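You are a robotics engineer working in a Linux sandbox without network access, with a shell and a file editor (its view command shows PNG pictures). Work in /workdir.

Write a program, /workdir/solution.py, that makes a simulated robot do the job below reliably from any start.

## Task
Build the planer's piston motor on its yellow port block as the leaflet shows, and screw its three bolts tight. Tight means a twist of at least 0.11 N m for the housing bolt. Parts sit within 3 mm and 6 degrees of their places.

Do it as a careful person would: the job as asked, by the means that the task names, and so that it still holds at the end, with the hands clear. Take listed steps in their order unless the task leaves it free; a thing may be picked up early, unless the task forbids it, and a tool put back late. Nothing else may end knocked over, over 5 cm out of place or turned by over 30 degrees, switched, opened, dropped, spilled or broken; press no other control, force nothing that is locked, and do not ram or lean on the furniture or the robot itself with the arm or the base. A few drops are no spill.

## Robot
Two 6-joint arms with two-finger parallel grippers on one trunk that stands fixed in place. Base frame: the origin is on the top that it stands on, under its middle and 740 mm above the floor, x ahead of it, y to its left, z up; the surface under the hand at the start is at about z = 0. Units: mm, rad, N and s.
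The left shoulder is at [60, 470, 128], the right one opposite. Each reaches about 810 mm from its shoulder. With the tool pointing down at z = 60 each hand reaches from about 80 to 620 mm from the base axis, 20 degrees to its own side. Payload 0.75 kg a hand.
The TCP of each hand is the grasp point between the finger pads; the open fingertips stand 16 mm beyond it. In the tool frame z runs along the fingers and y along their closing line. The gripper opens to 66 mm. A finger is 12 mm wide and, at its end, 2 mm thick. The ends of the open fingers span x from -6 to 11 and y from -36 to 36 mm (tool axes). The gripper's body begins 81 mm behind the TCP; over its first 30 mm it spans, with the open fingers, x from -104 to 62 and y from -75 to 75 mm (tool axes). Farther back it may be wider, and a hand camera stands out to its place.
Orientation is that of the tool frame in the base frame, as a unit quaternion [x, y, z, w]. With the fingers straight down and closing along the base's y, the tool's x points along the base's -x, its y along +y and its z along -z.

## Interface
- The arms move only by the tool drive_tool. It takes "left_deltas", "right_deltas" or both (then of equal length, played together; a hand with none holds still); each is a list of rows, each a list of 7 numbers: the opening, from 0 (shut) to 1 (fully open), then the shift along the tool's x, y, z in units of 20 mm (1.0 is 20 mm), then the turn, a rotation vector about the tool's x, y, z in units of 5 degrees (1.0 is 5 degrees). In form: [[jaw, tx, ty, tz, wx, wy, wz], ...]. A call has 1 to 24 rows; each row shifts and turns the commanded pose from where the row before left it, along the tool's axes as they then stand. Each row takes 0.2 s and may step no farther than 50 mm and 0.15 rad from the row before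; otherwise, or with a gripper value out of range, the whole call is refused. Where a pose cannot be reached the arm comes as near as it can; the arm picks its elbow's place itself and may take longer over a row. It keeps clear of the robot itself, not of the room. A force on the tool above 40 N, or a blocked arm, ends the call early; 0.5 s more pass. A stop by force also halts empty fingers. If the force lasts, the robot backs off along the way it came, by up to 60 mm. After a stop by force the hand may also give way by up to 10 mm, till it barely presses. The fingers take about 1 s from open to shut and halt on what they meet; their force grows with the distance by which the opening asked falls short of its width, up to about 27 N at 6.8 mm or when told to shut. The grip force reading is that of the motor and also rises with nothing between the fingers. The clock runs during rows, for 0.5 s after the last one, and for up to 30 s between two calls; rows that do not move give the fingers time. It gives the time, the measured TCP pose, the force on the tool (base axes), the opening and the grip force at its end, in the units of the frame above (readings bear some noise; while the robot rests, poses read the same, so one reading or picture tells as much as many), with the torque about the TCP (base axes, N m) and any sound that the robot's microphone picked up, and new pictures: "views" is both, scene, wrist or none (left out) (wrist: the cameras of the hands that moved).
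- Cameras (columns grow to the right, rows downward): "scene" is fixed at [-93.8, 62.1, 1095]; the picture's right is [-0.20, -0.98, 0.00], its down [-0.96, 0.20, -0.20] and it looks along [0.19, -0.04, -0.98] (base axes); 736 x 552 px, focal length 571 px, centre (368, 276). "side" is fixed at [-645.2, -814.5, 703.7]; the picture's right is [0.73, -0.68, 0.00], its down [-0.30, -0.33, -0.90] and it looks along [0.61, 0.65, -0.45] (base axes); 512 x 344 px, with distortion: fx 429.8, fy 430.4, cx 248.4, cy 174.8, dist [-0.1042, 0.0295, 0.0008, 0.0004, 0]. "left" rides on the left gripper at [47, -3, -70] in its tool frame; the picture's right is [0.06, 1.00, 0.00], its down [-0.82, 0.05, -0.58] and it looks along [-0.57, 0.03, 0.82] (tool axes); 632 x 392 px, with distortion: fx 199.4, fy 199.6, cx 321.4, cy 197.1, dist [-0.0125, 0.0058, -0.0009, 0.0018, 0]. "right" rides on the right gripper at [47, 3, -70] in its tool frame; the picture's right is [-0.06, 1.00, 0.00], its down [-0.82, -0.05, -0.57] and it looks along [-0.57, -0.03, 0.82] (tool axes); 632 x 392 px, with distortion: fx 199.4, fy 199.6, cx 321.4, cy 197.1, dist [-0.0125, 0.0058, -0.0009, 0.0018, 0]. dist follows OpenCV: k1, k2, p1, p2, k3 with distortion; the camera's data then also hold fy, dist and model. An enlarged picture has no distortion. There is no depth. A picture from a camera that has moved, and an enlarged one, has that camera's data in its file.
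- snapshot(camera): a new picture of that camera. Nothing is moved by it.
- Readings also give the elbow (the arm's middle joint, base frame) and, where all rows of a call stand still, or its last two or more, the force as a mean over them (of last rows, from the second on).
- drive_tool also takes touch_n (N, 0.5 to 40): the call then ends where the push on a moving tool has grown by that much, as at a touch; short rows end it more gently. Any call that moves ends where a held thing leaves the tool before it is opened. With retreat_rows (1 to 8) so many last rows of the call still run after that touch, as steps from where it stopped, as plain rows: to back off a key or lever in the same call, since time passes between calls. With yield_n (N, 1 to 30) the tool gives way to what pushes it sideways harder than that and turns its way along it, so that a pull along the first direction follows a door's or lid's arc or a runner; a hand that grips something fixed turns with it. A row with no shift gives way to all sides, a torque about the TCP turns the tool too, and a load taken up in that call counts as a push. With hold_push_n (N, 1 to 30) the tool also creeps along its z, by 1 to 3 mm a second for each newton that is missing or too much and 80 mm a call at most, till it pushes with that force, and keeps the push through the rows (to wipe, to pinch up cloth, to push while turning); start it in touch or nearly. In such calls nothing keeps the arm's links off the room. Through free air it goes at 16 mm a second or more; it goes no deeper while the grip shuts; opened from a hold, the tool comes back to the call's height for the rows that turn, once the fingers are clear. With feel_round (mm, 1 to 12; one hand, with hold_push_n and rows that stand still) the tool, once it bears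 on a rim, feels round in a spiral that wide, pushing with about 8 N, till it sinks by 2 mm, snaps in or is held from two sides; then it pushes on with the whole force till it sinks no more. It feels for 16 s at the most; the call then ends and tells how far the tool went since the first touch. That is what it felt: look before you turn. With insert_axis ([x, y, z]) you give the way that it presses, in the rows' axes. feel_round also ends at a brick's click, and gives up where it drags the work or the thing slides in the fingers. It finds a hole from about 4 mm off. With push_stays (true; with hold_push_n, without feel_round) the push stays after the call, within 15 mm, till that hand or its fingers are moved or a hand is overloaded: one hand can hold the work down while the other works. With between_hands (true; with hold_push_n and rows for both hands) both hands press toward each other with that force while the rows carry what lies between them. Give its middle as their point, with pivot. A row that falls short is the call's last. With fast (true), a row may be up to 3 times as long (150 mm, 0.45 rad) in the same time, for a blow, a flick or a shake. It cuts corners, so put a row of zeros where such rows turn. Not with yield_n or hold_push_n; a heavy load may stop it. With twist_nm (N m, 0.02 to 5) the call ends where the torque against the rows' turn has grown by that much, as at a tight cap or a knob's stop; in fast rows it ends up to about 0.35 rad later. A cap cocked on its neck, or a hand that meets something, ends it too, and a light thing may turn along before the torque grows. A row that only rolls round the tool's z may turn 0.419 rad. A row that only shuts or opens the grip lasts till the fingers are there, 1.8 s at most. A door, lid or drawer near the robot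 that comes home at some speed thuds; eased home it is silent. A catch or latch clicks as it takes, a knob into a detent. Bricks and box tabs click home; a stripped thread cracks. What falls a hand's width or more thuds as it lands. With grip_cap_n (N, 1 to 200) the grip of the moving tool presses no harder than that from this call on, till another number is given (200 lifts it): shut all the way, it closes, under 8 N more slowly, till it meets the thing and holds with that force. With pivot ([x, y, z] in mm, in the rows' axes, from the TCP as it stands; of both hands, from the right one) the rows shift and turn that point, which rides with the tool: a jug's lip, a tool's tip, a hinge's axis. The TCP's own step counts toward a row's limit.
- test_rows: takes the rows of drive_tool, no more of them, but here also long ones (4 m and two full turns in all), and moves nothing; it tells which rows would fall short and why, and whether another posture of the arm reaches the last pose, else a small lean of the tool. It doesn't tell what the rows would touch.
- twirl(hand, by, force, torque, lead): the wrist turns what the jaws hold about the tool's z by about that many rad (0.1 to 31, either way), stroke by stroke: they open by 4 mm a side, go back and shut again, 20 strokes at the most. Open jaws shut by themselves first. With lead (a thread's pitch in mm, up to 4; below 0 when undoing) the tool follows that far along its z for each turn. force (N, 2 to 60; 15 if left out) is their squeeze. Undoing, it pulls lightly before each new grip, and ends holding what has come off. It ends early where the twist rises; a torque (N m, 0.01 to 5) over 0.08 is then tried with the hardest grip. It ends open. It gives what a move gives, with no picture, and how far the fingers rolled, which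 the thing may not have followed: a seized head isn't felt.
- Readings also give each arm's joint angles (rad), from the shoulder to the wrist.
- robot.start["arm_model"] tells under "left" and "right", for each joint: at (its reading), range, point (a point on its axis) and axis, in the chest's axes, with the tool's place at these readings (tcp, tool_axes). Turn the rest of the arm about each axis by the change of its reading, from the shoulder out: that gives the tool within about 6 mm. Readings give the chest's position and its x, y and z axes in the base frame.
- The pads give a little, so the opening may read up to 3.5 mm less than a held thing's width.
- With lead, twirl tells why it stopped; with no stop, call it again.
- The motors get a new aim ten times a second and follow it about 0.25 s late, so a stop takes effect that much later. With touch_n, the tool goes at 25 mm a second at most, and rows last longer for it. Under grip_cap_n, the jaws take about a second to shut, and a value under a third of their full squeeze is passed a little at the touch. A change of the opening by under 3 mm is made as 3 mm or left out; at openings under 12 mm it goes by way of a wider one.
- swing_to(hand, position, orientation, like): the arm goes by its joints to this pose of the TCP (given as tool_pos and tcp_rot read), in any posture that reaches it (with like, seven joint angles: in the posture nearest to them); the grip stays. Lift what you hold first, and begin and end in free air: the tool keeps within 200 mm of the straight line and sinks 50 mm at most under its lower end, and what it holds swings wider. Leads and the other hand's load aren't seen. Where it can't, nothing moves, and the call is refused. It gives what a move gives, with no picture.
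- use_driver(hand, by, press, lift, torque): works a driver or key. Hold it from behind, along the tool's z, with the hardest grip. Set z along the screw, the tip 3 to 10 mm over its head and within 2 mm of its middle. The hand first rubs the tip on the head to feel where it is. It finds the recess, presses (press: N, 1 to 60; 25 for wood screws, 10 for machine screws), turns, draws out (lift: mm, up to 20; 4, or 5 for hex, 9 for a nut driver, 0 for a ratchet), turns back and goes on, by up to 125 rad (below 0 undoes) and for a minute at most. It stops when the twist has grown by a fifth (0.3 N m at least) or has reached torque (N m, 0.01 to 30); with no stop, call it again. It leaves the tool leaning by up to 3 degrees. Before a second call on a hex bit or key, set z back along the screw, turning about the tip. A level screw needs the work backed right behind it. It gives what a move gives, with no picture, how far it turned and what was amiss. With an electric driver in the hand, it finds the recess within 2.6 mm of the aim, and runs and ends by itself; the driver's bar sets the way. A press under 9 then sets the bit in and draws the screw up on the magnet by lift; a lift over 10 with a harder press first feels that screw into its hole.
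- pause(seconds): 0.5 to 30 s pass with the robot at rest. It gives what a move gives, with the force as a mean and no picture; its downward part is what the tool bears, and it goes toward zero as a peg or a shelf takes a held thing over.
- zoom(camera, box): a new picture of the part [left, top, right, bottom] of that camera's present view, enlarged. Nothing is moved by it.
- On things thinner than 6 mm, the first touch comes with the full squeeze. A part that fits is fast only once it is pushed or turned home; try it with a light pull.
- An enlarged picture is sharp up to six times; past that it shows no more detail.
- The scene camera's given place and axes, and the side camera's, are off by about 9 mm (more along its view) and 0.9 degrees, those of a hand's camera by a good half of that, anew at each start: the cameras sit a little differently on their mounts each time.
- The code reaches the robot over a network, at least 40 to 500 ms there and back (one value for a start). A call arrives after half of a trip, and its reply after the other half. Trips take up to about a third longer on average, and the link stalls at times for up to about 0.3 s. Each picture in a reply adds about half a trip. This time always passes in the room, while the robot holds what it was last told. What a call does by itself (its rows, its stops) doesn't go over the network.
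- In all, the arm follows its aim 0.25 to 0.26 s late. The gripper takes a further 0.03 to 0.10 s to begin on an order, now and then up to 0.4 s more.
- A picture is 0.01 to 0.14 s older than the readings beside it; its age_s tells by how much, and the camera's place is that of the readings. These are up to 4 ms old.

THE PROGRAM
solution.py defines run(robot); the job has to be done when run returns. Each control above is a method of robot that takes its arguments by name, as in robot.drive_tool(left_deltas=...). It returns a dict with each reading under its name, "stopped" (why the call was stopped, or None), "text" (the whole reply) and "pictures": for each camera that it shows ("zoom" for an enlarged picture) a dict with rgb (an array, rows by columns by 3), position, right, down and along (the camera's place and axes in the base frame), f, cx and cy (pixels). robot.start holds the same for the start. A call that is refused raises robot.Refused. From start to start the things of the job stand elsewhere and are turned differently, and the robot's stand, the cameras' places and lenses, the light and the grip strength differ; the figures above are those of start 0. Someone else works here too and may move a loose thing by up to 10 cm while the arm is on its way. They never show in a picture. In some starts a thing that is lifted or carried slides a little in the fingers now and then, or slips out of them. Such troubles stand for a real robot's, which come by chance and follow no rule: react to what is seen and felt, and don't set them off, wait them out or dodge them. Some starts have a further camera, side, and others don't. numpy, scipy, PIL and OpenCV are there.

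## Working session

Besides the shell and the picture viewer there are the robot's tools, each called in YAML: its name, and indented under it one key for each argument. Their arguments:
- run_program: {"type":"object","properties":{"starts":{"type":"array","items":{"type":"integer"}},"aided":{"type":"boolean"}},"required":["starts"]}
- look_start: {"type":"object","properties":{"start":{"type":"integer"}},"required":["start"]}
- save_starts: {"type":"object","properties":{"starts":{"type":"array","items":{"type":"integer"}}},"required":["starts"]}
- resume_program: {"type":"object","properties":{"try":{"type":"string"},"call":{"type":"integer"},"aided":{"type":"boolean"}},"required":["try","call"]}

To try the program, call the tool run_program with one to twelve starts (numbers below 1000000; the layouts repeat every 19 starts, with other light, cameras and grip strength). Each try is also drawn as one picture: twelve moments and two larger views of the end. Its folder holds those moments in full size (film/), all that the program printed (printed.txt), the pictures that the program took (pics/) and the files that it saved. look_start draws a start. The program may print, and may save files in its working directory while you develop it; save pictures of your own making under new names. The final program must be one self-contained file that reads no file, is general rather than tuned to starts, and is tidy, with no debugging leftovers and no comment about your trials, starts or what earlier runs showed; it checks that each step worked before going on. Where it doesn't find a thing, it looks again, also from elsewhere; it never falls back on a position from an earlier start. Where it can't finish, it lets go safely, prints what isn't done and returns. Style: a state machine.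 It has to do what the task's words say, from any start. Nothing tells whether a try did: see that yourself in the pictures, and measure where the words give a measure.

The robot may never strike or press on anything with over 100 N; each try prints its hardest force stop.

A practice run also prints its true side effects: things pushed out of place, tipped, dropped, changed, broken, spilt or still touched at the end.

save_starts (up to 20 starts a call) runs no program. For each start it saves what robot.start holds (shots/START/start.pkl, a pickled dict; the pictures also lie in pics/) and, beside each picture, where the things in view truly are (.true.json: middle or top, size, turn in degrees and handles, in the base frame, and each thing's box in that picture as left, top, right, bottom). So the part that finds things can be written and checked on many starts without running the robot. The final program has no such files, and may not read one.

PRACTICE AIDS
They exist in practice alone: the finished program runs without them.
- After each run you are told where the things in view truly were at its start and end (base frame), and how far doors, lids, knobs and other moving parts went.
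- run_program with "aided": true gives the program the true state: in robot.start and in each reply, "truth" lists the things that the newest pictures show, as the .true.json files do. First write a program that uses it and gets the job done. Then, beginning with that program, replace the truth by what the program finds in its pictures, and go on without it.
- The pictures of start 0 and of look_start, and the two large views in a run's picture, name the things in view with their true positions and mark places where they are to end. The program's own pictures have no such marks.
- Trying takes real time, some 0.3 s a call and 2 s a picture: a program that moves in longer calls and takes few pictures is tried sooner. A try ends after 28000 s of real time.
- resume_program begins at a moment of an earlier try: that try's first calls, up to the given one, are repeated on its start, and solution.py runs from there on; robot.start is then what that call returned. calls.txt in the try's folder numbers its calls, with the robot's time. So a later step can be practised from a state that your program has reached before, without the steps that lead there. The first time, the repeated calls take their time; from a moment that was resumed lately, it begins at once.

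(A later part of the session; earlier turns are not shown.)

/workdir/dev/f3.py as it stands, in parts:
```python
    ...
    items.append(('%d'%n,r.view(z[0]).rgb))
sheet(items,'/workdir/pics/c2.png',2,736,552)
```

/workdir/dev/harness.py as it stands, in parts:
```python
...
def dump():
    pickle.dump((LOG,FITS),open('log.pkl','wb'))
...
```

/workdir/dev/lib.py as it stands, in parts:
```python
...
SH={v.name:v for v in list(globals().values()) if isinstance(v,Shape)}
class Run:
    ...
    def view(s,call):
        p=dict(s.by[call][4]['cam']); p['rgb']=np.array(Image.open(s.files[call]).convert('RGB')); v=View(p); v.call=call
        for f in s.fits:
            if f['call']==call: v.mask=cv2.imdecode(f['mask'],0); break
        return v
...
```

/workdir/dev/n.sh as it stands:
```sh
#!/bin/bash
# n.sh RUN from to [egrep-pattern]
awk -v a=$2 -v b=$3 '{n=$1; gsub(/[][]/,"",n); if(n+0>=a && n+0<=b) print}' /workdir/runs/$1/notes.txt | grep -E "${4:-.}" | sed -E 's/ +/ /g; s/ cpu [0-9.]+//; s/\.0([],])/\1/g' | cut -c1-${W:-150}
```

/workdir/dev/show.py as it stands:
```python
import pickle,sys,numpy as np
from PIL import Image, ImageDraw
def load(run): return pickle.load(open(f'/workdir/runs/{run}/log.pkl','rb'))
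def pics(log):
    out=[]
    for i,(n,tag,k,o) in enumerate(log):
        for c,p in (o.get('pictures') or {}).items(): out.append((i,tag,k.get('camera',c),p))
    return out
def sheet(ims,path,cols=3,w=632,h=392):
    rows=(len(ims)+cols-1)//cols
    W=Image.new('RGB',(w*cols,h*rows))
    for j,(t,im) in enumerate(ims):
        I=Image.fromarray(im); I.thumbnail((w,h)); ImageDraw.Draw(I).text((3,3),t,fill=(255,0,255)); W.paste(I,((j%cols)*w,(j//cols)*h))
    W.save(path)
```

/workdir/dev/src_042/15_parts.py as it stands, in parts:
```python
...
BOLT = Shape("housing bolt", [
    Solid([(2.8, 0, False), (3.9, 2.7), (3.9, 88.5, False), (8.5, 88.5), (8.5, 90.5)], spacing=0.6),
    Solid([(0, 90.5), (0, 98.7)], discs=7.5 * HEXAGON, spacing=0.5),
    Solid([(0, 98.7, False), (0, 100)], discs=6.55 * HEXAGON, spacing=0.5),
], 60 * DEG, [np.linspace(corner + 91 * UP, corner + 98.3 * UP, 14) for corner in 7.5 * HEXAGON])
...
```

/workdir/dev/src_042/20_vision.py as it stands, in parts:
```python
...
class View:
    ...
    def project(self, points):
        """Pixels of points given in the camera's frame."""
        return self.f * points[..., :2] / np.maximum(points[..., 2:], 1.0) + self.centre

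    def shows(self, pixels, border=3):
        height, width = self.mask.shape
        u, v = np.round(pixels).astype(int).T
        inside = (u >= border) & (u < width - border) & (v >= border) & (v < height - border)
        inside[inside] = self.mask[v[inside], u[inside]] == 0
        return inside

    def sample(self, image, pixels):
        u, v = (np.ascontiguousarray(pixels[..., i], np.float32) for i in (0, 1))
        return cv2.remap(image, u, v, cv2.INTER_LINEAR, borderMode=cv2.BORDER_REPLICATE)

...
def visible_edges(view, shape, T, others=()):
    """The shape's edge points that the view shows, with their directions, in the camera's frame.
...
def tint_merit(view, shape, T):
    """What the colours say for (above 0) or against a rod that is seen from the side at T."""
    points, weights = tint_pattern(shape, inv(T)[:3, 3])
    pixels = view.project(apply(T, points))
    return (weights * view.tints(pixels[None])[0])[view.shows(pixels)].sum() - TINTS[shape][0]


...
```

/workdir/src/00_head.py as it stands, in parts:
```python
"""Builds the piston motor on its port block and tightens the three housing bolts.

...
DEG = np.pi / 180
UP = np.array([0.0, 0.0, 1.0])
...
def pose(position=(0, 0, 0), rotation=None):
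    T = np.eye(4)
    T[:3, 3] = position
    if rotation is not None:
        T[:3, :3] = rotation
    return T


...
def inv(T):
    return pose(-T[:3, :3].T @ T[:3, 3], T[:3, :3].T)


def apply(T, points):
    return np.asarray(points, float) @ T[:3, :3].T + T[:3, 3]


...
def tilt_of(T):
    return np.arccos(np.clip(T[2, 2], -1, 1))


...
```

View /workdir/pics/c1.png

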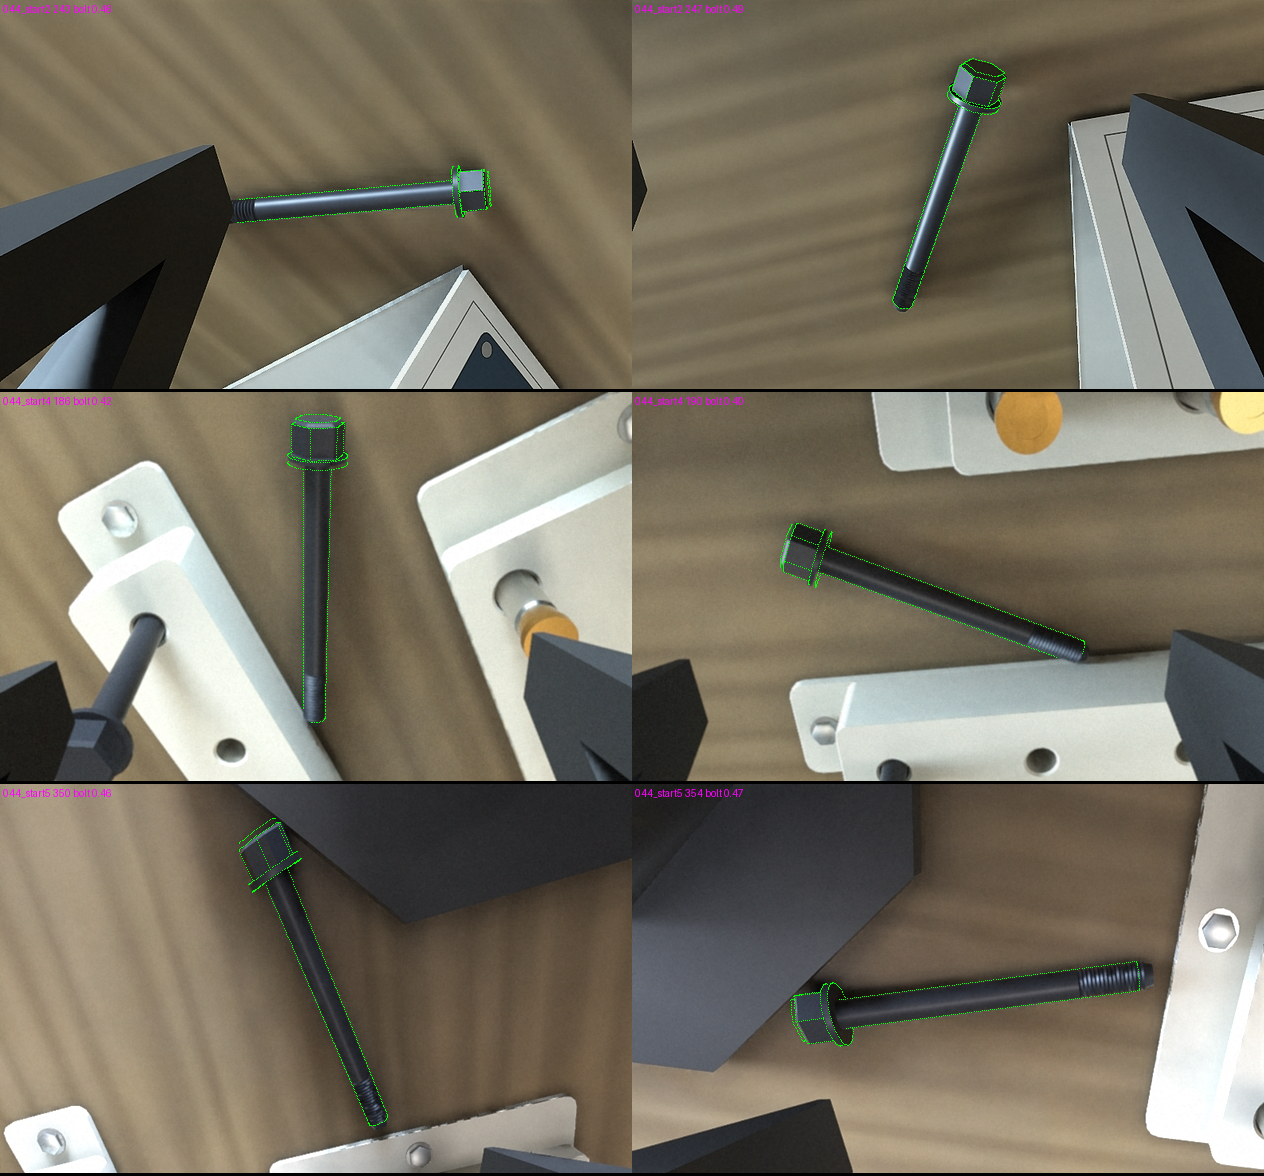

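```bash
cd /workdir; for s in 3 6; do echo == $s; W=150 dev/n.sh 044_start$s 90 99999 'DROPPED|COMB.*\[\[|CONFIRM|HOLD|TROUBLE|STOPPED|SWUNG|STATE (shift|hang|check)' | sed 's/housing bolt/B/g'; done
```

```text
== 3
[94] HOLD B 93/13/0.0 cost 1 crowd 0 head 30 lean 12 [ 249.27 -212.98 115.19] tests 1
[108] DROPPED B row lift [ 243.86 -215.26 154.23]
[108] TROUBLE fit B 3 Trouble('rehearsed drop')
[118] CONFIRM B False [0.13 0.08] [ 246.96 -213.8 53.78] 1 -> [ 246.96 -213.8 53.78] 1
[122] COMB [ 147. -314. 347. -114.] 0 [[305, -198, 6], [304, -198, 7], [307, -194, 2]]
[130] CONFIRM B True [0.52 0.58] [ 304.56 -197.61 6.2 ] 86 -> [ 305.35 -196.48 5.68] 87
[131] HOLD B 93/13/0.0 cost 0 crowd 0 head 29 lean 12 [ 248.79 -259.58 115.17] tests 1
[158] STATE check B 3 t=369
[176] HOLD B 93/13/0.0 cost 0 crowd 0 head 33 lean 12 [ 248.81 -305.95 115.07] tests 1
[207] STATE check B 2 t=476
[224] HOLD B 42/8/1.7 cost 257 crowd 118 head 66 lean 22 [ 300.24 -208.25 21.06] tests 1
[244] STATE shift B 1 t=553
[260] CONFIRM B True [0.68 0.79] [ 104.33 -192.16 24.29] 87 -> [ 100.32 -191.08 24.01] 86
[261] HOLD B 90/17/1.7 cost 181 crowd 65 head 0 lean 22 [ 134.98 -190.9 42.24] tests 1
[281] STATE shift B 1 t=632
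[296] CONFIRM B True [0.72 0.81] [ 104.6 -192.31 25.2 ] 88 -> [ 102.29 -192.58 24.2 ] 88
[297] HOLD B 62/8/-1.1 cost 238 crowd 86 head 181 lean 22 [ 120.1 -192.33 43.11] tests 1
[316] STATE shift B 1 t=705
[333] CONFIRM B True [0.73 0.7 ] [ 104.05 -238.19 25.15] 87 -> [ 101.36 -237.79 24.24] 88
[334] HOLD B 62/8/2.1 cost 170 crowd 77 head 1 lean 11 [ 87.79 -237.94 40.77] tests 1
[352] STATE shift B 1 t=784
[367] CONFIRM B True [0.74 0.72] [ 104.33 -238.27 25.64] 89 -> [ 102.77 -238.34 24.07] 88
[368] HOLD B 22/8/-1.1 cost 218 crowd 61 head 360 lean 0 [ 132.24 -238.47 42.13] tests 1
[388] drive_tool STOPPED stopped in row 3 (right hand): the held thing left the tool; the commanded pose is now the measured one
[388] TROUBLE fetch B 1 Trouble('stopped in row 3 (right hand): the held thing left the tool; the commanded pose is now the measured one')
[398] CONFIRM B True [0.49 0.64] [ 103.52 -238.99 23.75] 88 -> [ 103.15 -230.93 24.65] 87
[399] HOLD B 22/8/-1.1 cost 198 crowd 33 head 357 lean 11 [ 128.88 -232.2 42.51] tests 1
[419] STATE shift B 1 t=915
[434] CONFIRM B True [0.77 0.81] [ 103.99 -192.17 26.04] 88 -> [ 104.27 -193.43 24.11] 88
[435] HOLD B 22/8/-1.1 cost 194 crowd 27 head 180 lean 11 [ 78.5 -193.64 42.14] tests 1
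[454] STATE shift B 1 t=992
[468] CONFIRM B True [0.71 0.8 ] [ 103.33 -192.22 25.99] 88 -> [ 103.09 -192.15 24.2 ] 88
[469] HOLD B 22/8/-1.1 cost 215 crowd 52 head 1 lean -11 [ 80.26 -192.5 41.71] tests 1
[487] STATE shift B 1 t=1058
[502] CONFIRM B True [0.92 0.8 ] [ 81.23 -215.01 24.87] 88 -> [ 82.36 -215.11 23.31] 88
[503] HOLD B 22/8/-1.1 cost 298 crowd 139 head 89 lean -11 [ 81.82 -237.94 41.08] tests 1
[522] STATE shift B 1 t=1130
[538] CONFIRM B True [0.77 0.78] [ 104.92 -192.29 24.96] 88 -> [ 101.66 -192.56 24.11] 87
[539] HOLD B 90/17/-2.4 cost 208 crowd 42 head -0 lean 22 [ 134.81 -192.8 45.55] tests 1
[559] drive_tool STOPPED stopped in row 4 (right hand): the held thing left the tool; the commanded pose is now the measured one
[559] TROUBLE fetch B 1 Trouble('stopped in row 4 (right hand): the held thing left the tool; the commanded pose is now the measured one')
== 6
[113] COMB [-20. 240. 137. 400.] 0 [[71, 330, 16], [71, 330, 14]]
[126] CONFIRM thrust plate True [0.69 0.5 0.63] [ 70.83 330.3 15.74] 2 -> [ 72.16 329.86 14.55] 1
[127] HOLD motor housing 83/31/0.0 cost 0 crowd 0 head 315 lean 9 [261.44 261.42 101.17] tests 1
[170] STATE check motor housing 4 t=373
[175] HOLD B 93/13/0.0 cost 1 crowd 0 head 30 lean 12 [ 240.18 -208.46 115.13] tests 1
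[202] STATE check B 3 t=430
[221] HOLD B 93/13/0.0 cost 1 crowd 0 head 30 lean 12 [ 239.75 -254.83 115.12] tests 1
[236] DROPPED B row lift [ 238.53 -260.52 156.06]
[236] TROUBLE fit B 2 Trouble('rehearsed drop')
[246] CONFIRM B False [0.13 0.08] [ 241.23 -258.72 53.76] 1 -> [ 241.23 -258.72 53.76] 1
[254] CONFIRM B False [0.07 0.06] [ 241.63 -253.71 53.76] 1 -> [ 241.63 -253.71 53.76] 1
[258] COMB [ 141. -359. 341. -159.] 0 [[197, -220, 6], [197, -221, 7], [197, -216, 2]]
[266] CONFIRM B True [0.34 0.39] [ 197.31 -220.19 6.3 ] 86 -> [ 197.57 -218.06 5.77] 87
[267] HOLD B 93/13/0.0 cost 0 crowd 0 head 29 lean 12 [ 239.54 -301.19 115.07] tests 1
[283] DROPPED B row 8 of 28 [ 215.93 -163.02 245.04]
[283] TROUBLE fit B 2 Trouble('rehearsed drop')
[293] CONFIRM B False [0.18 0.11] [ 217.44 -162.01 53.55] 1 -> [ 217.44 -162.01 53.55] 1
[301] CONFIRM B False [0.1 0.08] [ 241.08 -299.01 53.55] 1 -> [ 241.08 -299.01 53.55] 1
[305] COMB [ 117. -262. 317. -62.] 0 [[223, -99, 7]]
[318] CONFIRM B False [0.35 0.33 0.14] [222.91 -98.61 7.1 ] 93 -> [222.93 -98.58 7.15] 90
[323] COMB [ 117. -262. 317. -62.] -1.3 [[224, -101, 6], [216, -109, 7]]
[331] CONFIRM B True [0.42 0.4 ] [ 223.52 -100.7 6.45] 96 -> [223.6 -99.58 5.53] 94
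[332] HOLD B 62/8/2.1 cost 114 crowd 26 head 99 lean 11 [ 196.05 -208.1 22.41] tests 1
[354] STATE shift B 2 t=741
[370] CONFIRM B True [0.62 0.73] [ 96.89 -186.81 24.9 ] 88 -> [ 92.97 -186.23 23.71] 86
[371] HOLD B 22/8/1.3 cost 323 crowd 22 head 50 lean 33 [ 200.47 -126.93 22.49] tests 1
[383] TROUBLE fetch B 2 Trouble('the B is not where it should be')
[392] CONFIRM B True [0.35 0.51] [223.67 -99.6 5.49] 94 -> [223.76 -99.64 7.3 ] 92
[393] HOLD B 90/17/-2.4 cost 204 crowd 39 head -1 lean 22 [ 126.02 -186.63 45.9 ] tests 1
[410] TROUBLE fetch B 2 Trouble('the fingers missed')
[420] CONFIRM B True [0.54 0.65] [ 92.85 -186.27 23.68] 85 -> [ 106.79 -185.9 23.55] 86
[421] HOLD B 22/8/2.5 cost 373 crowd 269 head 49 lean 0 [ 206.41 -119.77 24.04] tests 1
[439] drive_tool STOPPED stopped in row 5 (right hand): the force on the tool passed its limit at 44 N (the readings are from after the stop); the com
[439] TROUBLE fetch B 2 Trouble('stopped in row 5 (right hand): the force on the tool passed its limit at 44 N (the readings are from after
[453] CONFIRM B False [0.26 0.38 0.24] [223.52 -99.5 6.54] 92 -> [ 225. -100.04 5.36] 88
[461] CONFIRM B False [0.11 0.07] [ 241.08 -299.01 53.55] 1 -> [ 241.08 -299.01 53.55] 1
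[465] COMB [ 124. -199. 324. 1.] 0 [[222, -100, 6], [226, -91, 6]]
[473] CONFIRM B True [0.4 0.43] [222.37 -99.98 6.42] 96 -> [223.45 -99.71 5.92] 94
[474] HOLD B 62/8/-1.1 cost 160 crowd 24 head 179 lean 0 [ 117.25 -186.26 43.67] tests 1
[495] STATE shift B 2 t=1010
[509] CONFIRM B True [0.74 0.81] [ 97.23 -186.84 26.18] 89 -> [ 97.86 -186.3 24.18] 87
[510] HOLD B 42/8/2.1 cost 377 crowd 268 head 230 lean -11 [ 215.35 -109.17 21.84] tests 1
[523] TROUBLE fetch B 2 Trouble('the B is not where it should be')
[538] CONFIRM B False [0.13 0.44 0.06] [223.44 -99.62 6.1 ] 94 -> [ 224.35 -100.34 6.17] 93
[546] CONFIRM B False [0.12 0.08] [ 241.08 -299.01 53.55] 1 -> [ 241.08 -299.01 53.55] 1
[550] COMB [ 123. -200. 323. 0.] 0 [[222, -100, 7]]
[558] CONFIRM B True [0.36 0.54] [ 222.46 -100.16 6.54] 97 -> [223.47 -99.78 5.78] 94
[559] HOLD B 90/17/-2.4 cost 318 crowd 144 head -0 lean 33 [ 127.43 -186.41 44.44] tests 1
[577] drive_tool STOPPED stopped in row 9 (right hand): the held thing left the tool; the commanded pose is now the measured one
[577] TROUBLE fetch B 2 Trouble('stopped in row 9 (right hand): the held thing left the tool; the commanded pose is now the measured one')
[588] CONFIRM B True [0.49 0.67] [ 99.19 -186.77 24.18] 87 -> [ 94.68 -194.15 24.09] 86
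[589] HOLD B 22/8/2.1 cost 385 crowd 274 head 50 lean 11 [ 204.48 -122.1 23.7 ] tests 1
[610] drive_tool STOPPED stopped in row 3 (right hand): the force on the tool passed its limit at 48 N (the readings are from after the stop); the com
[610] TROUBLE fetch B 2 Trouble('stopped in row 3 (right hand): the force on the tool passed its limit at 48 N (the readings are from after
[624] CONFIRM B False [0.26 0.62 0.07] [223.62 -99.45 5.79] 94 -> [ 224.71 -100.23 5.88] 93
[632] CONFIRM B False [0.11 0.08] [ 241.08 -299.01 53.55] 1 -> [ 241.08 -299.01 53.55] 1
[636] COMB [ 124. -199. 324. 1.] 0 [[223, -100, 6]]
[649] CONFIRM B False [0.25 0.6 0.06] [222.55 -99.84 6.39] 96 -> [ 224.47 -100.52 6.18] 94
[654] COMB [ 124. -199. 324. 1.] -1.3 [[224, -101, 6], [229, -96, 7], [218, -108, 6]]
[662] CONFIRM B True [0.41 0.47] [ 223.83 -101.48 6.32] 95 -> [223.63 -99.58 6.12] 93
[663] HOLD B 42/8/-1.1 cost 203 crowd 44 head -4 lean 22 [ 80.92 -193.34 41.96] tests 1
[681] STATE shift B 2 t=1395
[698] CONFIRM B True [0.54 0.77] [ 96.81 -232.89 24.04] 87 -> [ 98.75 -230.48 24.24] 88
[699] HOLD B 22/8/1.3 cost 390 crowd 20 head 50 lean 33 [ 200.43 -126.81 22.7 ] tests 1
[711] TROUBLE fetch B 2 Trouble('the B is not where it should be')
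[720] CONFIRM B True [0.36 0.49] [223.61 -99.44 5.88] 93 -> [223.75 -99.41 8.06] 92
[721] HOLD B 22/8/-1.1 cost 214 crowd 49 head 358 lean 11 [ 124.48 -231.34 42.32] tests 1
[739] STATE shift B 2 t=1497
[754] CONFIRM B True [0.69 0.77] [ 97.04 -232.89 25.25] 89 -> [ 96.77 -230.76 24.13] 88
[755] HOLD B 22/8/-1.1 cost 347 crowd 129 head 50 lean 22 [ 201.87 -125.12 27.3 ] tests 1
[767] TROUBLE fetch B 2 Trouble('the B is not where it should be')
[781] CONFIRM B False [0.23 0.38 0.24] [223.79 -99.19 7.97] 92 -> [225.05 -99.6 6.15] 88
[789] CONFIRM B False [0.11 0.08] [ 241.08 -299.01 53.55] 1 -> [ 241.08 -299.01 53.55] 1
[793] COMB [ 124. -199. 324. 1.] 0 [[223, -100, 6], [226, -92, 6]]
[801] CONFIRM B True [0.43 0.49] [222.61 -99.78 6.36] 96 -> [223.52 -99.62 5.87] 94
[802] HOLD B 22/8/-1.1 cost 208 crowd 43 head 359 lean 11 [ 122.56 -231.29 42.22] tests 1
[820] STATE shift B 2 t=1654
[835] CONFIRM B True [0.81 0.68] [ 119.95 -209.57 25.61] 89 -> [ 121.24 -209.74 23.86] 88
[836] HOLD B 42/8/2.1 cost 389 crowd 295 head 50 lean 11 [ 217.37 -106.86 22.49] tests 1
[854] drive_tool STOPPED stopped in row 5 (right hand): the force on the tool passed its limit at 41 N (the readings are from after the stop); the com
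[854] TROUBLE fetch B 2 Trouble('stopped in row 5 (right hand): the force on the tool passed its limit at 41 N (the readings are from after
[868] CONFIRM B False [0.21 0.4 0.23] [223.63 -99.44 6.05] 93 -> [ 225.28 -100.19 4.87] 90
[876] CONFIRM B False [0.11 0.08] [ 241.08 -299.01 53.55] 1 -> [ 241.08 -299.01 53.55] 1
[880] COMB [ 124. -199. 324. 1.] 0 [[222, -100, 7], [228, -90, 6]]
[893] CONFIRM B True [0.47 0.33 0.37] [222.41 -99.98 6.53] 97 -> [221.65 -99.36 7.18] 97
[894] HOLD B 22/8/-1.1 cost 213 crowd 53 head 91 lean 11 [ 120.86 -184.05 42.01] tests 1
[912] STATE shift B 2 t=1831
[928] CONFIRM B True [0.6 0.67] [ 96.72 -232.88 25.19] 88 -> [ 94.65 -227.78 24.22] 88
[929] HOLD B 22/8/-1.1 cost 342 crowd 102 head 233 lean -22 [ 199.68 -128.43 27.86] tests 1
[951] STATE shift B 2 t=1903
[966] CONFIRM B False [0.22 0.25] [ 119.9 -211.51 30.07] 87 -> [ 119.9 -211.51 24.11] 87
[974] CONFIRM B False [-0.44 -0.39] [222.27 -99.6 8.17] 93 -> [222.27 -99.6 8.17] 93
[978] COMB [ 20. -312. 220. -112.] 0 [[120, -205, 25], [120, -205, 24], [120, -206, 25]]
[986] CONFIRM B True [0.84 0.33] [ 119.9 -205.46 24.57] 86 -> [ 119.74 -204.95 24.07] 86
[987] HOLD B 62/8/-1.1 cost 340 crowd 197 head 358 lean 11 [ 80.53 -227.39 43.9 ] tests 1
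[1006] STATE shift B 2 t=2025
[1021] CONFIRM B True [0.69 0.53] [ 96.87 -232.86 25.87] 89 -> [ 94.9 -231.36 24.2 ] 89
[1022] HOLD B 62/8/-1.1 cost 170 crowd 34 head 89 lean -11 [ 119.92 -187.82 43.47] tests 1
[1040] STATE shift B 2 t=2080
[1059] CONFIRM B True [0.83 0.33 0.62] [ 74.04 -210.11 27.21] 83 -> [ 72.91 -207.03 25.04] 90
[1060] HOLD B 22/8/-1.1 cost 279 crowd 122 head 0 lean 0 [ 124.29 -231.44 42.77] tests 1
[1064] TROUBLE fetch B 2 Trouble('the B is not where it should be')
```

```bash
cd /workdir; grep -l "DROPPED housing bolt" runs/*/notes.txt | tr '\n' ' '; grep -c "CONFIRM housing bolt" runs/*/notes.txt | grep -v ':0' | tr '\n' ' '; ls dev; sed -n 1,147p src/10_shapes.py
```

```text
runs/028_start2/notes.txt runs/037_start0/notes.txt runs/037_start3/notes.txt runs/037_start4/notes.txt runs/040_start5/notes.txt runs/042_start10/notes.txt runs/042_start11/notes.txt runs/042_start9/notes.txt runs/043_start0/notes.txt runs/043_start1/notes.txt runs/043_start3/notes.txt runs/044_start0/notes.txt runs/044_start1/notes.txt runs/044_start2/notes.txt runs/044_start3/notes.txt runs/044_start4/notes.txt runs/044_start5/notes.txt runs/044_start6/notes.txt runs/044_start7/notes.txt runs/029_start2/notes.txt:7 runs/032_start2/notes.txt:9 runs/037_start0/notes.txt:15 runs/037_start3/notes.txt:9 runs/037_start4/notes.txt:3 runs/040_start5/notes.txt:14 runs/042_start0/notes.txt:7 runs/042_start10/notes.txt:2 runs/042_start11/notes.txt:2 runs/042_start2/notes.txt:90 runs/042_start3/notes.txt:61 runs/042_start4/notes.txt:4 runs/042_start5/notes.txt:54 runs/042_start9/notes.txt:2 runs/043_start0/notes.txt:4 runs/043_start1/notes.txt:4 runs/043_start2/notes.txt:11 runs/043_start3/notes.txt:4 runs/044_start0/notes.txt:10 runs/044_start1/notes.txt:5 runs/044_start2/notes.txt:16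 runs/044_start3/notes.txt:11 runs/044_start4/notes.txt:10 runs/044_start5/notes.txt:22 runs/044_start6/notes.txt:38 runs/044_start7/notes.txt:11 012_start0.pkl
012_start3.pkl
a1.py
a2.py
a3.py
a4.py
a5.py
a6.py
a7.py
a8.py
a9.py
b1.py
b2.py
b3.py
b4.py
b5.py
b6.py
b7.py
b8.py
base0.py
c1.py
c10.py
c2.py
c3.py
c4.py
c5.py
c6.py
c7.py
c8.py
c9.py
d1.py
d2.py
d3.py
d4.py
d5.py
drop.py
drop2.py
e1.py
e10.py
e11.py
e12.py
e13.py
e14.py
e15.py
e2.py
e3.py
e4.py
e5.py
e6.py
e7.py
e8.py
e9.py
ed.py
ent.py
f1.py
f2.py
f3.py
f4.py
f5.py
f6.py
f7.py
f8.py
f9.py
fallen.pkl
falls.py
g1.py
g2.py
g3.py
h1.py
h2.py
h3.py
h4.py
h5.py
h6.py
h7.py
harness.py
helpers.py
k1.py
kin.py
lib.py
mix1.py
mkset.py
mkset2.py
n.sh
p1.py
p2.py
p3.py
plot.py
r.sh
rel.py
roll.py
s1.py
scene0.npz
seat.py
seat2.py
setup5.py
show.py
solution_040.py
src_022
src_025
src_026
src_027
src_028
src_031
src_035
src_041
src_042
sum.py
t.py
t_drift.py
t_drift2.py
t_drift3.py
t_kin.py
t_survey.py
t_up.py
tri.pkl
xn.pkl
yaws.py
# --------------------------------------------------------------------------------------- shapes

def outline(discs, grow, spacing=1.0):
    """Evenly spaced points and outward normals on the convex hull of discs (x, y, radius)."""
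    normals = ring(1.0, 720, 0.001)
    owner = np.argmax(normals @ discs[:, :2].T + discs[:, 2], axis=1)
    rim = discs[owner, :2] + normals * (discs[owner, 2:] + grow)
    rim, normals = np.r_[rim, rim[:1]], np.r_[normals, normals[:1]]
    along = np.r_[0, np.cumsum(np.linalg.norm(np.diff(rim, axis=0), axis=1))]
    count = max(12, int(along[-1] / spacing))
    stations = (np.arange(count) + 0.5) * along[-1] / count
    both = np.array([np.interp(stations, along, column) for column in np.c_[rim, normals].T]).T
    return both[:, :2], both[:, 2:]


def radii_between(profile, z0, z1):
    """The radii of a profile [(radius, z), ...] at the two ends of a slab, or None outside it."""
    for (ra, za), (rb, zb) in zip(profile, profile[1:]):
        if za <= z0 and z1 <= zb and zb > za:
            return [ra + (rb - ra) * (z - za) / (zb - za) for z in (z0, z1)]
    return None


class Solid:
    """An upright solid with round holes.

    Its cross-section is the convex hull of `discs`, grown by the radius that `profile` gives for
    each height. `holes` is a list of (centres, profile). Profiles run from the bottom up; a third
    entry False in a profile's point marks an edge that is too faint to be looked for.
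    """

    def __init__(self, profile, holes=(), discs=((0, 0, 0),), spacing=1.0):
        self.discs = np.array(discs, float)
        self.profile = [point[:2] for point in profile]
        self.rims = [(self.discs, point[0], point[1], 1) for point in profile if point[2:] != (False,)]
        bores = []
        for centres, bore in holes:
            centres = np.array(centres, float).reshape(-1, 2)
            bores.append((centres, [point[:2] for point in bore]))
            self.rims += [(np.array([[x, y, 0]]), point[0], point[1], -1)
                          for point in bore if point[2:] != (False,) for x, y in centres]
        self.spacing, self.top = spacing, self.profile[-1][1]
        self.faces = ring(1.0, 48)
        self.support = (self.faces @ self.discs[:, :2].T + self.discs[:, 2]).max(axis=1)
        levels = sorted({z for _, z in self.profile} | {z for _, bore in bores for _, z in bore})
        self.slabs = []
        for z0, z1 in zip(levels, levels[1:]):
            outer = radii_between(self.profile, z0, z1)
            inner = [(centres, radii_between(bore, z0, z1)) for centres, bore in bores]
            if outer is not None:
                self.slabs.append((z0, z1, outer, [hole for hole in inner if hole[1] is not None]))

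    def edges(self):
        """Points on the solid's rims, with the rims' directions there."""
        points, tangents = [np.zeros((0, 3))], [np.zeros((0, 3))]
        for discs, grow, z, _ in self.rims:
            rim, normals = outline(discs, grow, self.spacing)
            points.append(np.c_[rim, np.full(len(rim), z)])
            tangents.append(np.c_[-normals[:, 1], normals[:, 0], np.zeros(len(rim))])
        return np.vstack(points), np.vstack(tangents)

    def skin(self):
        """A few points all over the outside."""
        return np.array([(x, y, z) for grow, z in self.profile for x, y in outline(self.discs, grow, 12)[0]])

    def limbs(self, eye):
        """Points on the lines where a round solid's sides turn away from the eye."""
        points, tangents = [np.zeros((0, 3))], [np.zeros((0, 3))]
        centre = self.discs[0, :2]
        offset = eye[:2] - centre
        reach, bearing = np.hypot(*offset), np.arctan2(offset[1], offset[0])
        for (ra, za), (rb, zb) in zip(self.profile, self.profile[1:]):
            if len(self.discs) == 1 and ra == rb and zb - za > 2.5 and reach > 1.2 * ra:
                heights = np.arange(za + 0.5, zb - 0.4, self.spacing)
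                for angle in bearing + np.arccos(ra / reach) * np.array([-1, 1]):
                    points.append(np.c_[np.tile(centre + ring(ra, 1, angle)[0], (len(heights), 1)), heights])
                    tangents.append(np.tile(UP, (len(heights), 1)))
        return np.vstack(points), np.vstack(tangents)

    def gaps(self, points):
        """How far points lie outside the solid's widest outline."""
        return (points[:, :2] @ self.faces.T - self.support).max(axis=1) - max(radius for radius, _ in self.profile)

    def hides(self, points, eye, slack):
        """Which points the solid hides from the eye; it counts as thinner all round by `slack`."""
        hidden = np.zeros(len(points), bool)
        rays = eye - points
        rise = np.where(np.abs(rays[:, 2]) < 1e-6, 1e-6, rays[:, 2])
        for z0, z1, outer, holes in self.slabs:
            t = np.clip((np.array([[z0 + 0.02], [z1 - 0.02]]) - points[:, 2]) / rise, 0, 1)
            index = np.flatnonzero((t[0] != t[1]) & ~hidden)
            ends = points[index] + t[:, index, None] * rays[index]
            share = (ends[..., 2] - z0) / (z1 - z0)
            crossed = self._crosses(ends[..., :2], outer[0] + (outer[1] - outer[0]) * share - slack)
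            for centres, (ra, rb) in holes:
                gaps = np.linalg.norm(ends[:, :, None, :2] - centres, axis=3)
                crossed &= ~(gaps < (ra + (rb - ra) * share + slack)[..., None]).all(axis=0).any(axis=1)
            hidden[index[crossed]] = True
        return hidden

    def _crosses(self, ends, radii):
        if len(self.discs) == 1:
            a, step = ends[0] - self.discs[0, :2], ends[1] - ends[0]
            s = np.clip(-(a * step).sum(axis=1) / ((step ** 2).sum(axis=1) + 1e-9), 0, 1)
            return np.any([np.linalg.norm(a + u[:, None] * step, axis=1) < radii[0] + u * (radii[1] - radii[0])
                           for u in (s, 0 * s, 0 * s + 1)], axis=0)
        a, b = ends @ self.faces.T - self.support - radii[..., None]
        s = a / np.where(a == b, 1e-9, a - b)
        enter = np.where(a > 0, np.where(b > 0, 2, s), 0).max(axis=1)
        leave = np.where((b > 0) & (a <= 0), s, 1).min(axis=1)
        return enter < leave


class Shape:
    """A rigid thing made of solids. It looks the same after a turn by `period` about its z.

    `lines` lists further edges, each as a row of points.
    """

    def __init__(self, name, solids, period=0.0, lines=()):
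        self.name, self.solids, self.period = name, solids, period
        edges = [solid.edges() for solid in solids]
        for line in lines:
            steps = np.gradient(line, axis=0)
            edges.append((line, steps / np.linalg.norm(steps, axis=1, keepdims=True)))
        self.points, self.tangents = map(np.vstack, zip(*edges))
        self.skin = np.vstack([solid.skin() for solid in solids])
        self.height = max(solid.top for solid in solids)
        self.middle = UP * self.height / 2
        self.radius = np.hypot(*self.points[:, :2].T).max()

    def box(self, T, margin):
        """Points that enclose the shape at the pose T."""
        return apply(T, [(x, y, z) for x, y in ring(self.radius + margin, 12) for z in (0, self.height)])

    def bottom(self, T):
        """The height of the shape's lowest point at the pose T."""
        return apply(T, self.skin)[:, 2].min()

    def contours(self, eye):
        parts = [(self.points, self.tangents)] + [solid.limbs(eye) for solid in self.solids]
        return map(np.vstack, zip(*parts))

    def hides(self, points, eye, slack):
        return np.any([solid.hides(points, eye, slack) for solid in self.solids], axis=0)
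```

```bash
cd /workdir/dev; cat > bt1.py <<'E'
from lib import *
names=sys.argv[2:]; out=[]
for n in names:
    r=Run(n); byc={}
    for f in r.fits:
        if f['shape']=='housing bolt' and f['support']>0.22: byc.setdefault(f['call'],[]).append(f)
    for c,fs in byc.items():
        cam=r.by[c][4]['cam']; axes=np.array([cam['right'],cam['down'],cam['along']],float).T; G=pose(cam['position'],Rotation.from_matrix(axes).as_matrix())
        fs=[f for f in fs if tilt_of(G@f['prior'])>55*DEG and apply(G@f['T'],BOLT.middle)[2]<70]
        if not fs or len(fs)>40: continue
        v=r.view(c)
        for f in fs:
            T=f['T']; v.mask=cv2.imdecode(f['mask'],0); oth=[(SH[a],b) for a,b in f['others'] if a in SH]
            cnt=len(visible_edges(v,BOLT,T,oth)[0])
            eye=inv(T)[:3,3]; side=np.cross(UP,eye)/np.hypot(*eye[:2])
            ys=np.arange(-16,16.1,0.5); zs=np.arange(-10,110.1,0.5); P=zs[None,:,None]*UP+ys[:,None,None]*side
            px=v.project(apply(T,P)); sh=v.shows(px.reshape(-1,2)).reshape(px.shape[:2])
            W=G@T
            out.append(dict(run=n,call=c,n=len(fs),sup=f['support'],mer=f['merit'],count=cnt,mid=apply(W,BOLT.middle),axis=W[:3,2],strip=v.sample(v.rgb,px),
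                 img=v.sample(v.image,px).astype(np.float16),shown=sh,light=v.lightness,tint=tint_merit(v,BOLT,T),f=v.f))
    print(n,len(out),flush=True)
pickle.dump(out,open(sys.argv[1],'wb'))
E
(python3 bt1.py bta.pkl 029_start2 032_start2 037_start0 037_start3 040_start5 042_start0 042_start2 042_start3 042_start5 043_start2 > /tmp/a.log 2>&1 &  python3 bt1.py btb.pkl 044_start{0,1,2,3,4,5,6,7} > /tmp/b.log 2>&1; wait); cat /tmp/a.log /tmp/b.log
```

```text
029_start2 69
032_start2 172
037_start0 266
037_start3 323
040_start5 459
042_start0 486
042_start2 486
042_start3 486
042_start5 486
043_start2 486
044_start0 225
044_start1 233
044_start2 488
044_start3 584
044_start4 791
044_start5 1005
044_start6 1250
044_start7 1455
```

```bash
cd /workdir/dev; cat > bt2.py <<'E'
from lib import *
D=pickle.load(open('bta.pkl','rb'))+pickle.load(open('btb.pkl','rb'))
D=[d for d in D if d['sup']*min(1,d['count']/120)>0.28]
D.sort(key=lambda d:-d['sup']*min(1,d['count']/300)); C=[]
for d in D:
    for c in C:
        h=c[0]
        if h['run']==d['run'] and np.linalg.norm((h['mid']-d['mid'])[:2])<16 and h['axis']@d['axis']>0.93: c.append(d); break
    else: C.append([d])
print(len(D),len(C)); pickle.dump(C,open('btc.pkl','wb'))
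cols=8; w,h=160,46; S=np.zeros(((len(C)+cols-1)//cols*h,cols*w,3),'u1')
for i,c in enumerate(C):
    d=c[0]; im=d['strip'].copy(); im[~d['shown']]//=2; im=cv2.resize(im,(w-2,h-3),interpolation=cv2.INTER_AREA); cv2.putText(im,'%d'%i,(0,10),0,.4,(255,0,255)); S[i//cols*h:i//cols*h+h-3,i%cols*w:i%cols*w+w-2]=im
Image.fromarray(S[:1380]).save('/workdir/pics/c1.png'); print(S.shape)
if len(S)>1380: Image.fromarray(S[1380:]).save('/workdir/pics/c2.png')
E
python3 bt2.py
```

```text
1553 579
(3358, 1280, 3)
```

View /workdir/pics/c1.png

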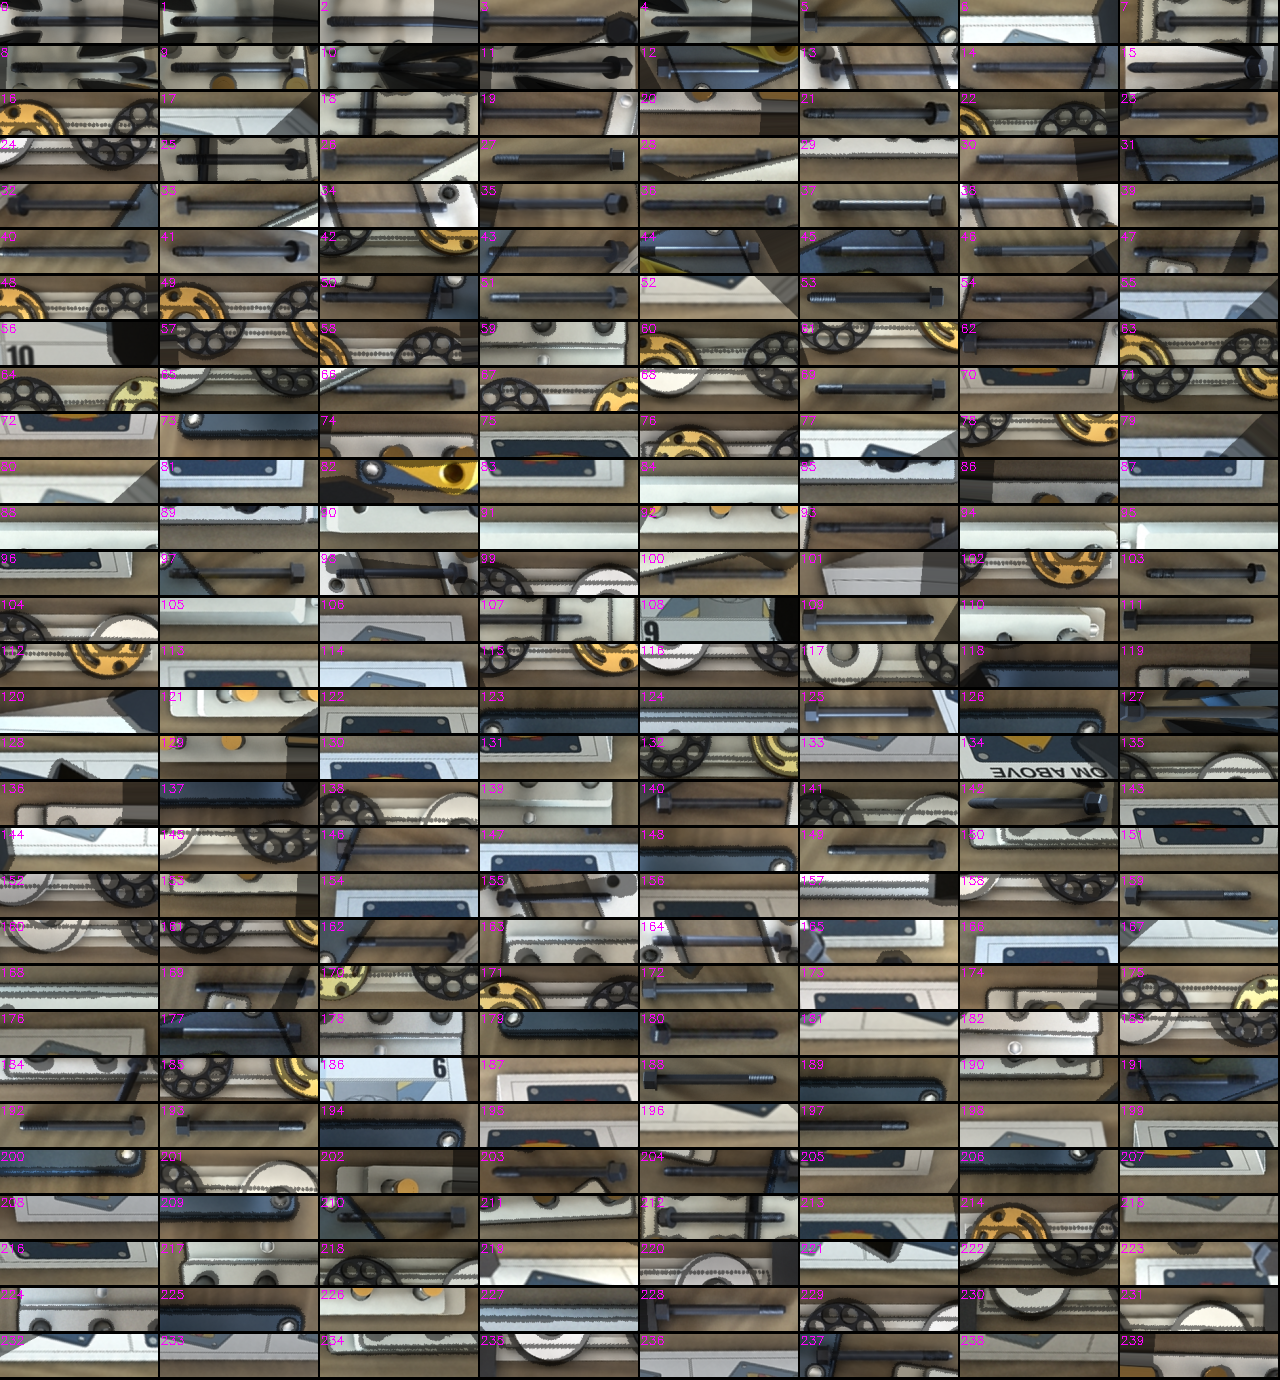

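```bash
cd /workdir/dev; cat > bt3.py <<'E'
from lib import *
C=pickle.load(open('btc.pkl','rb'))
TRUE=[0,1,2,4,8,9,10,11,14,15,18,21,23,25,27,35,36,37,39,40,41,43,45,46,47,51,53,54,66,69,93,97,98,103,142,149,162,164,169,192,203,210]
SHIFT=[44,50,177,28,30,38,155,204]
REV=[3,5,7,12,13,19,26,31,32,33,34,62,100,107,109,111,125,127,140,146,159,172,180,188,191,193,197,212,228,237]
def lab(i): return 1 if i in TRUE else 2 if i in REV else 3 if i in SHIFT else 0 if i<240 else -1
D=[]
for i,c in enumerate(C):
    best={}
    for d in c:
        d['c']=i; d['lab']=lab(i)
        if d['lab']!=1: D.append(d)
        elif d['call'] not in best or d['sup']>best[d['call']]['sup']: best[d['call']]=d
    D+=best.values()
ys=np.arange(-16,16.1,0.5); zs=np.arange(-10,110.1,0.5)
def chans(d):
    r,g,b=np.moveaxis(2*np.log(d['img'].astype(float)),-1,0); return r-b-0.35,g-d['light']
def mean(ch,d,z0,z1,offs):
    iy=[int(round((o+16)*2)) for o in offs]; iz=slice(int((z0+10)*2),int((z1+10)*2),4)
    a=ch[iy][:,iz]; m=d['shown'][iy][:,iz]
    return (a*m).sum()/max(m.sum(),1), m.mean()
if __name__=='__main__':
    print(np.bincount([d['lab']+1 for d in D]))
    rows=[]
    for d in D:
        w,l=chans(d); r=[d['lab'],d['c'],d['sup'],d['tint']]
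        for ch in (w,l):
            for z0,z1,on,off in ((3,86,[-3,-2,-1,1,2,3],6.5),(92,99,[-6,-3.5,3.5,6],10)):
                r+=[mean(ch,d,z0,z1,on)[0],mean(ch,d,z0,z1,[-off,-off-2])[0],mean(ch,d,z0,z1,[off,off+2])[0]]
        rows.append(r)
    R=np.array(rows)
    for i in TRUE: print(i,(R[:,1]==i).sum(),np.median(R[R[:,1]==i,2:],axis=0))
E
python3 bt3.py
```

```text
[495 369 307 197  41]
0 20 [ 0.64  0.03 -0.45 -0.27 -0.26 -0.38 -0.25 -0.25 -0.84  0.03  0.17 -0.77 -0.02  0.  ]
1 24 [ 0.66 -0.06 -0.42 -0.29 -0.26 -0.33 -0.21  0.   -0.85  0.04  0.03 -0.79  0.    0.  ]
2 35 [ 0.66  0.14 -0.44 -0.28 -0.28 -0.4  -0.24 -0.25 -0.82  0.19  0.07 -0.82  0.    0.06]
4 11 [ 0.88 -0.21 -0.42 -0.29 -0.26  0.    0.    0.   -0.91  0.3   0.17  0.    0.    0.  ]
8 19 [ 0.63  0.12 -0.41 -0.26 -0.28 -0.4  -0.26 -0.24 -0.83  0.17  0.07 -0.93  0.17  0.  ]
9 6 [ 0.6  -0.01 -0.42 -0.26 -0.28 -0.43 -0.28 -0.31 -0.79  0.23  0.19 -0.29  0.49  0.55]
10 1 [ 0.71  0.16 -0.41 -0.33 -0.33 -0.36  0.    0.   -0.68  0.49  0.5  -0.89  0.    0.  ]
11 7 [ 0.68  0.08 -0.4  -0.23 -0.26 -0.36 -0.25 -0.25 -0.54  0.5   0.69 -0.6   0.67  0.66]
14 11 [ 0.56 -0.18 -0.47 -0.12 -0.05 -0.43 -0.37 -0.54 -0.43 -0.09 -0.16 -0.57 -0.15 -0.08]
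15 7 [ 0.61  0.04 -0.41 -0.32 -0.25 -0.44 -0.33 -0.31 -0.79  0.66  0.42 -0.42  0.48  0.11]
18 5 [ 0.65  0.18 -0.43 -0.3  -0.35 -0.42 -0.25 -0.26 -0.85  0.17  0.2  -0.75  0.08  0.25]
21 2 [ 0.65 -0.   -0.46 -0.09 -0.15 -0.43 -0.11 -0.14 -0.55 -0.23 -0.03 -0.62  0.05  0.04]
23 7 [ 0.54 -0.01 -0.47 -0.08 -0.09 -0.45 -0.03 -0.05 -0.67 -0.52 -0.12 -0.69 -0.14  0.1 ]
25 3 [ 0.62  0.17 -0.38 -0.23 -0.24 -0.37 -0.23 -0.22 -0.83  0.12  0.22 -0.8   0.27  0.18]
27 13 [ 0.57 -0.01 -0.43 -0.11 -0.07 -0.45 -0.08 -0.11 -0.75 -0.03 -0.45 -0.64 -0.02 -0.1 ]
35 4 [ 0.52 -0.31 -0.5  -0.09 -0.06 -0.43 -0.13 -0.03 -0.4  -0.12 -0.15 -0.39 -0.25 -0.23]
36 3 [ 0.51 -0.06 -0.42 -0.13 -0.03 -0.46 -0.18 -0.18 -0.7   0.   -0.42 -0.61 -0.01 -0.26]
37 13 [ 0.49 -0.23 -0.51 -0.09 -0.05 -0.44 -0.09 -0.05 -0.34 -0.14 -0.25 -0.37 -0.18 -0.11]
39 1 [ 0.61  0.05 -0.41 -0.09 -0.06 -0.39 -0.1  -0.11 -0.85 -0.07 -0.53 -0.86 -0.05 -0.09]
40 8 [ 0.51 -0.1  -0.43 -0.07 -0.1  -0.42 -0.04 -0.08 -0.7  -0.31 -0.11 -0.67 -0.37 -0.09]
41 9 [ 0.44 -0.16 -0.55 -0.11 -0.18 -0.57 -0.34 -0.23 -0.53 -0.34 -0.19 -0.56 -0.23 -0.12]
43 3 [ 0.57 -0.01 -0.41 -0.07 -0.04 -0.43  0.03 -0.25 -0.5  -0.08 -0.12 -0.67 -0.19  0.06]
45 7 [ 0.46 -0.28 -0.48 -0.76 -0.51 -0.52 -0.13 -0.14 -0.43 -0.16 -0.34 -0.65 -0.44 -0.44]
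46 2 [ 0.54 -0.38 -0.48 -0.08 -0.03 -0.53 -0.07 -0.   -0.43 -0.24 -0.24 -0.26 -0.22 -0.11]
47 20 [ 0.51 -0.2  -0.5  -0.06 -0.2  -0.58 -0.06 -0.15 -0.62 -0.31 -0.25 -0.49 -0.06  0.04]
51 7 [ 0.49 -0.12 -0.5  -0.14 -0.1  -0.41 -0.08 -0.04 -0.68 -0.23 -0.47 -0.75 -0.25 -0.21]
53 2 [ 0.57  0.02 -0.49 -0.08 -0.14 -0.44 -0.13 -0.14 -0.62 -0.28 -0.05 -0.65  0.01  0.01]
54 8 [ 0.46 -0.19 -0.44 -0.02 -0.07 -0.47 -0.05 -0.37 -0.57 -0.17 -0.24 -0.52 -0.13 -0.42]
66 10 [ 0.45 -0.06 -0.38 -0.13 -0.03 -0.39 -0.09 -0.05 -0.66 -0.1  -0.37 -0.63 -0.14 -0.12]
69 4 [ 0.52 -0.04 -0.44 -0.1  -0.08 -0.46 -0.11 -0.14 -0.69 -0.09 -0.35 -0.65 -0.06 -0.13]
93 2 [ 0.48 -0.24 -0.4  -0.03 -0.05 -0.32 -0.06 -0.18 -0.92 -0.58 -0.53 -0.8  -0.56 -0.47]
97 8 [ 0.43 -0.17 -0.37 -0.13 -0.15 -0.39 -0.1  -0.09 -0.69 -0.33 -0.32 -0.61 -0.19 -0.24]
98 3 [ 0.51 -0.18 -0.46 -0.19 -0.15 -0.42 -0.33 -0.24 -0.5  -0.08 -0.15 -0.75  0.03  0.17]
103 1 [ 0.51 -0.02 -0.4  -0.07 -0.14 -0.37 -0.11 -0.12 -0.42 -0.12  0.1  -0.5   0.13  0.16]
142 3 [ 0.45 -0.12 -0.46 -0.1  -0.08 -0.54 -0.11 -0.11 -0.43  0.1  -0.14 -0.47  0.    0.  ]
149 5 [ 0.45 -0.12 -0.38 -0.06 -0.1  -0.39 -0.04 -0.07 -0.61 -0.29 -0.08 -0.59 -0.33 -0.06]
162 1 [ 0.46 -0.01 -0.39 -0.15 -0.09 -0.34  0.03 -0.25 -0.46 -0.08 -0.09 -0.65 -0.16  0.13]
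164 2 [ 0.42 -0.08 -0.47 -0.22 -0.12 -0.4  -0.29 -0.29 -0.46 -0.03 -0.14 -0.68  0.07  0.24]
169 1 [ 0.46 -0.26 -0.39 -0.09 -0.18 -0.62  0.   -0.14 -0.55 -0.32 -0.06 -0.72  0.    0.08]
192 1 [ 0.44 -0.1  -0.41 -0.08 -0.09 -0.38 -0.05 -0.07 -0.69 -0.35 -0.07 -0.67 -0.38 -0.06]
203 5 [ 0.37 -0.18 -0.33  0.02  0.03 -0.39 -0.01 -0.05 -0.69 -0.35 -0.44 -0.54 -0.2  -0.28]
210 3 [ 0.42 -0.17 -0.37 -0.13 -0.16 -0.4  -0.11 -0.09 -0.67 -0.31 -0.31 -0.61 -0.19 -0.24]
```

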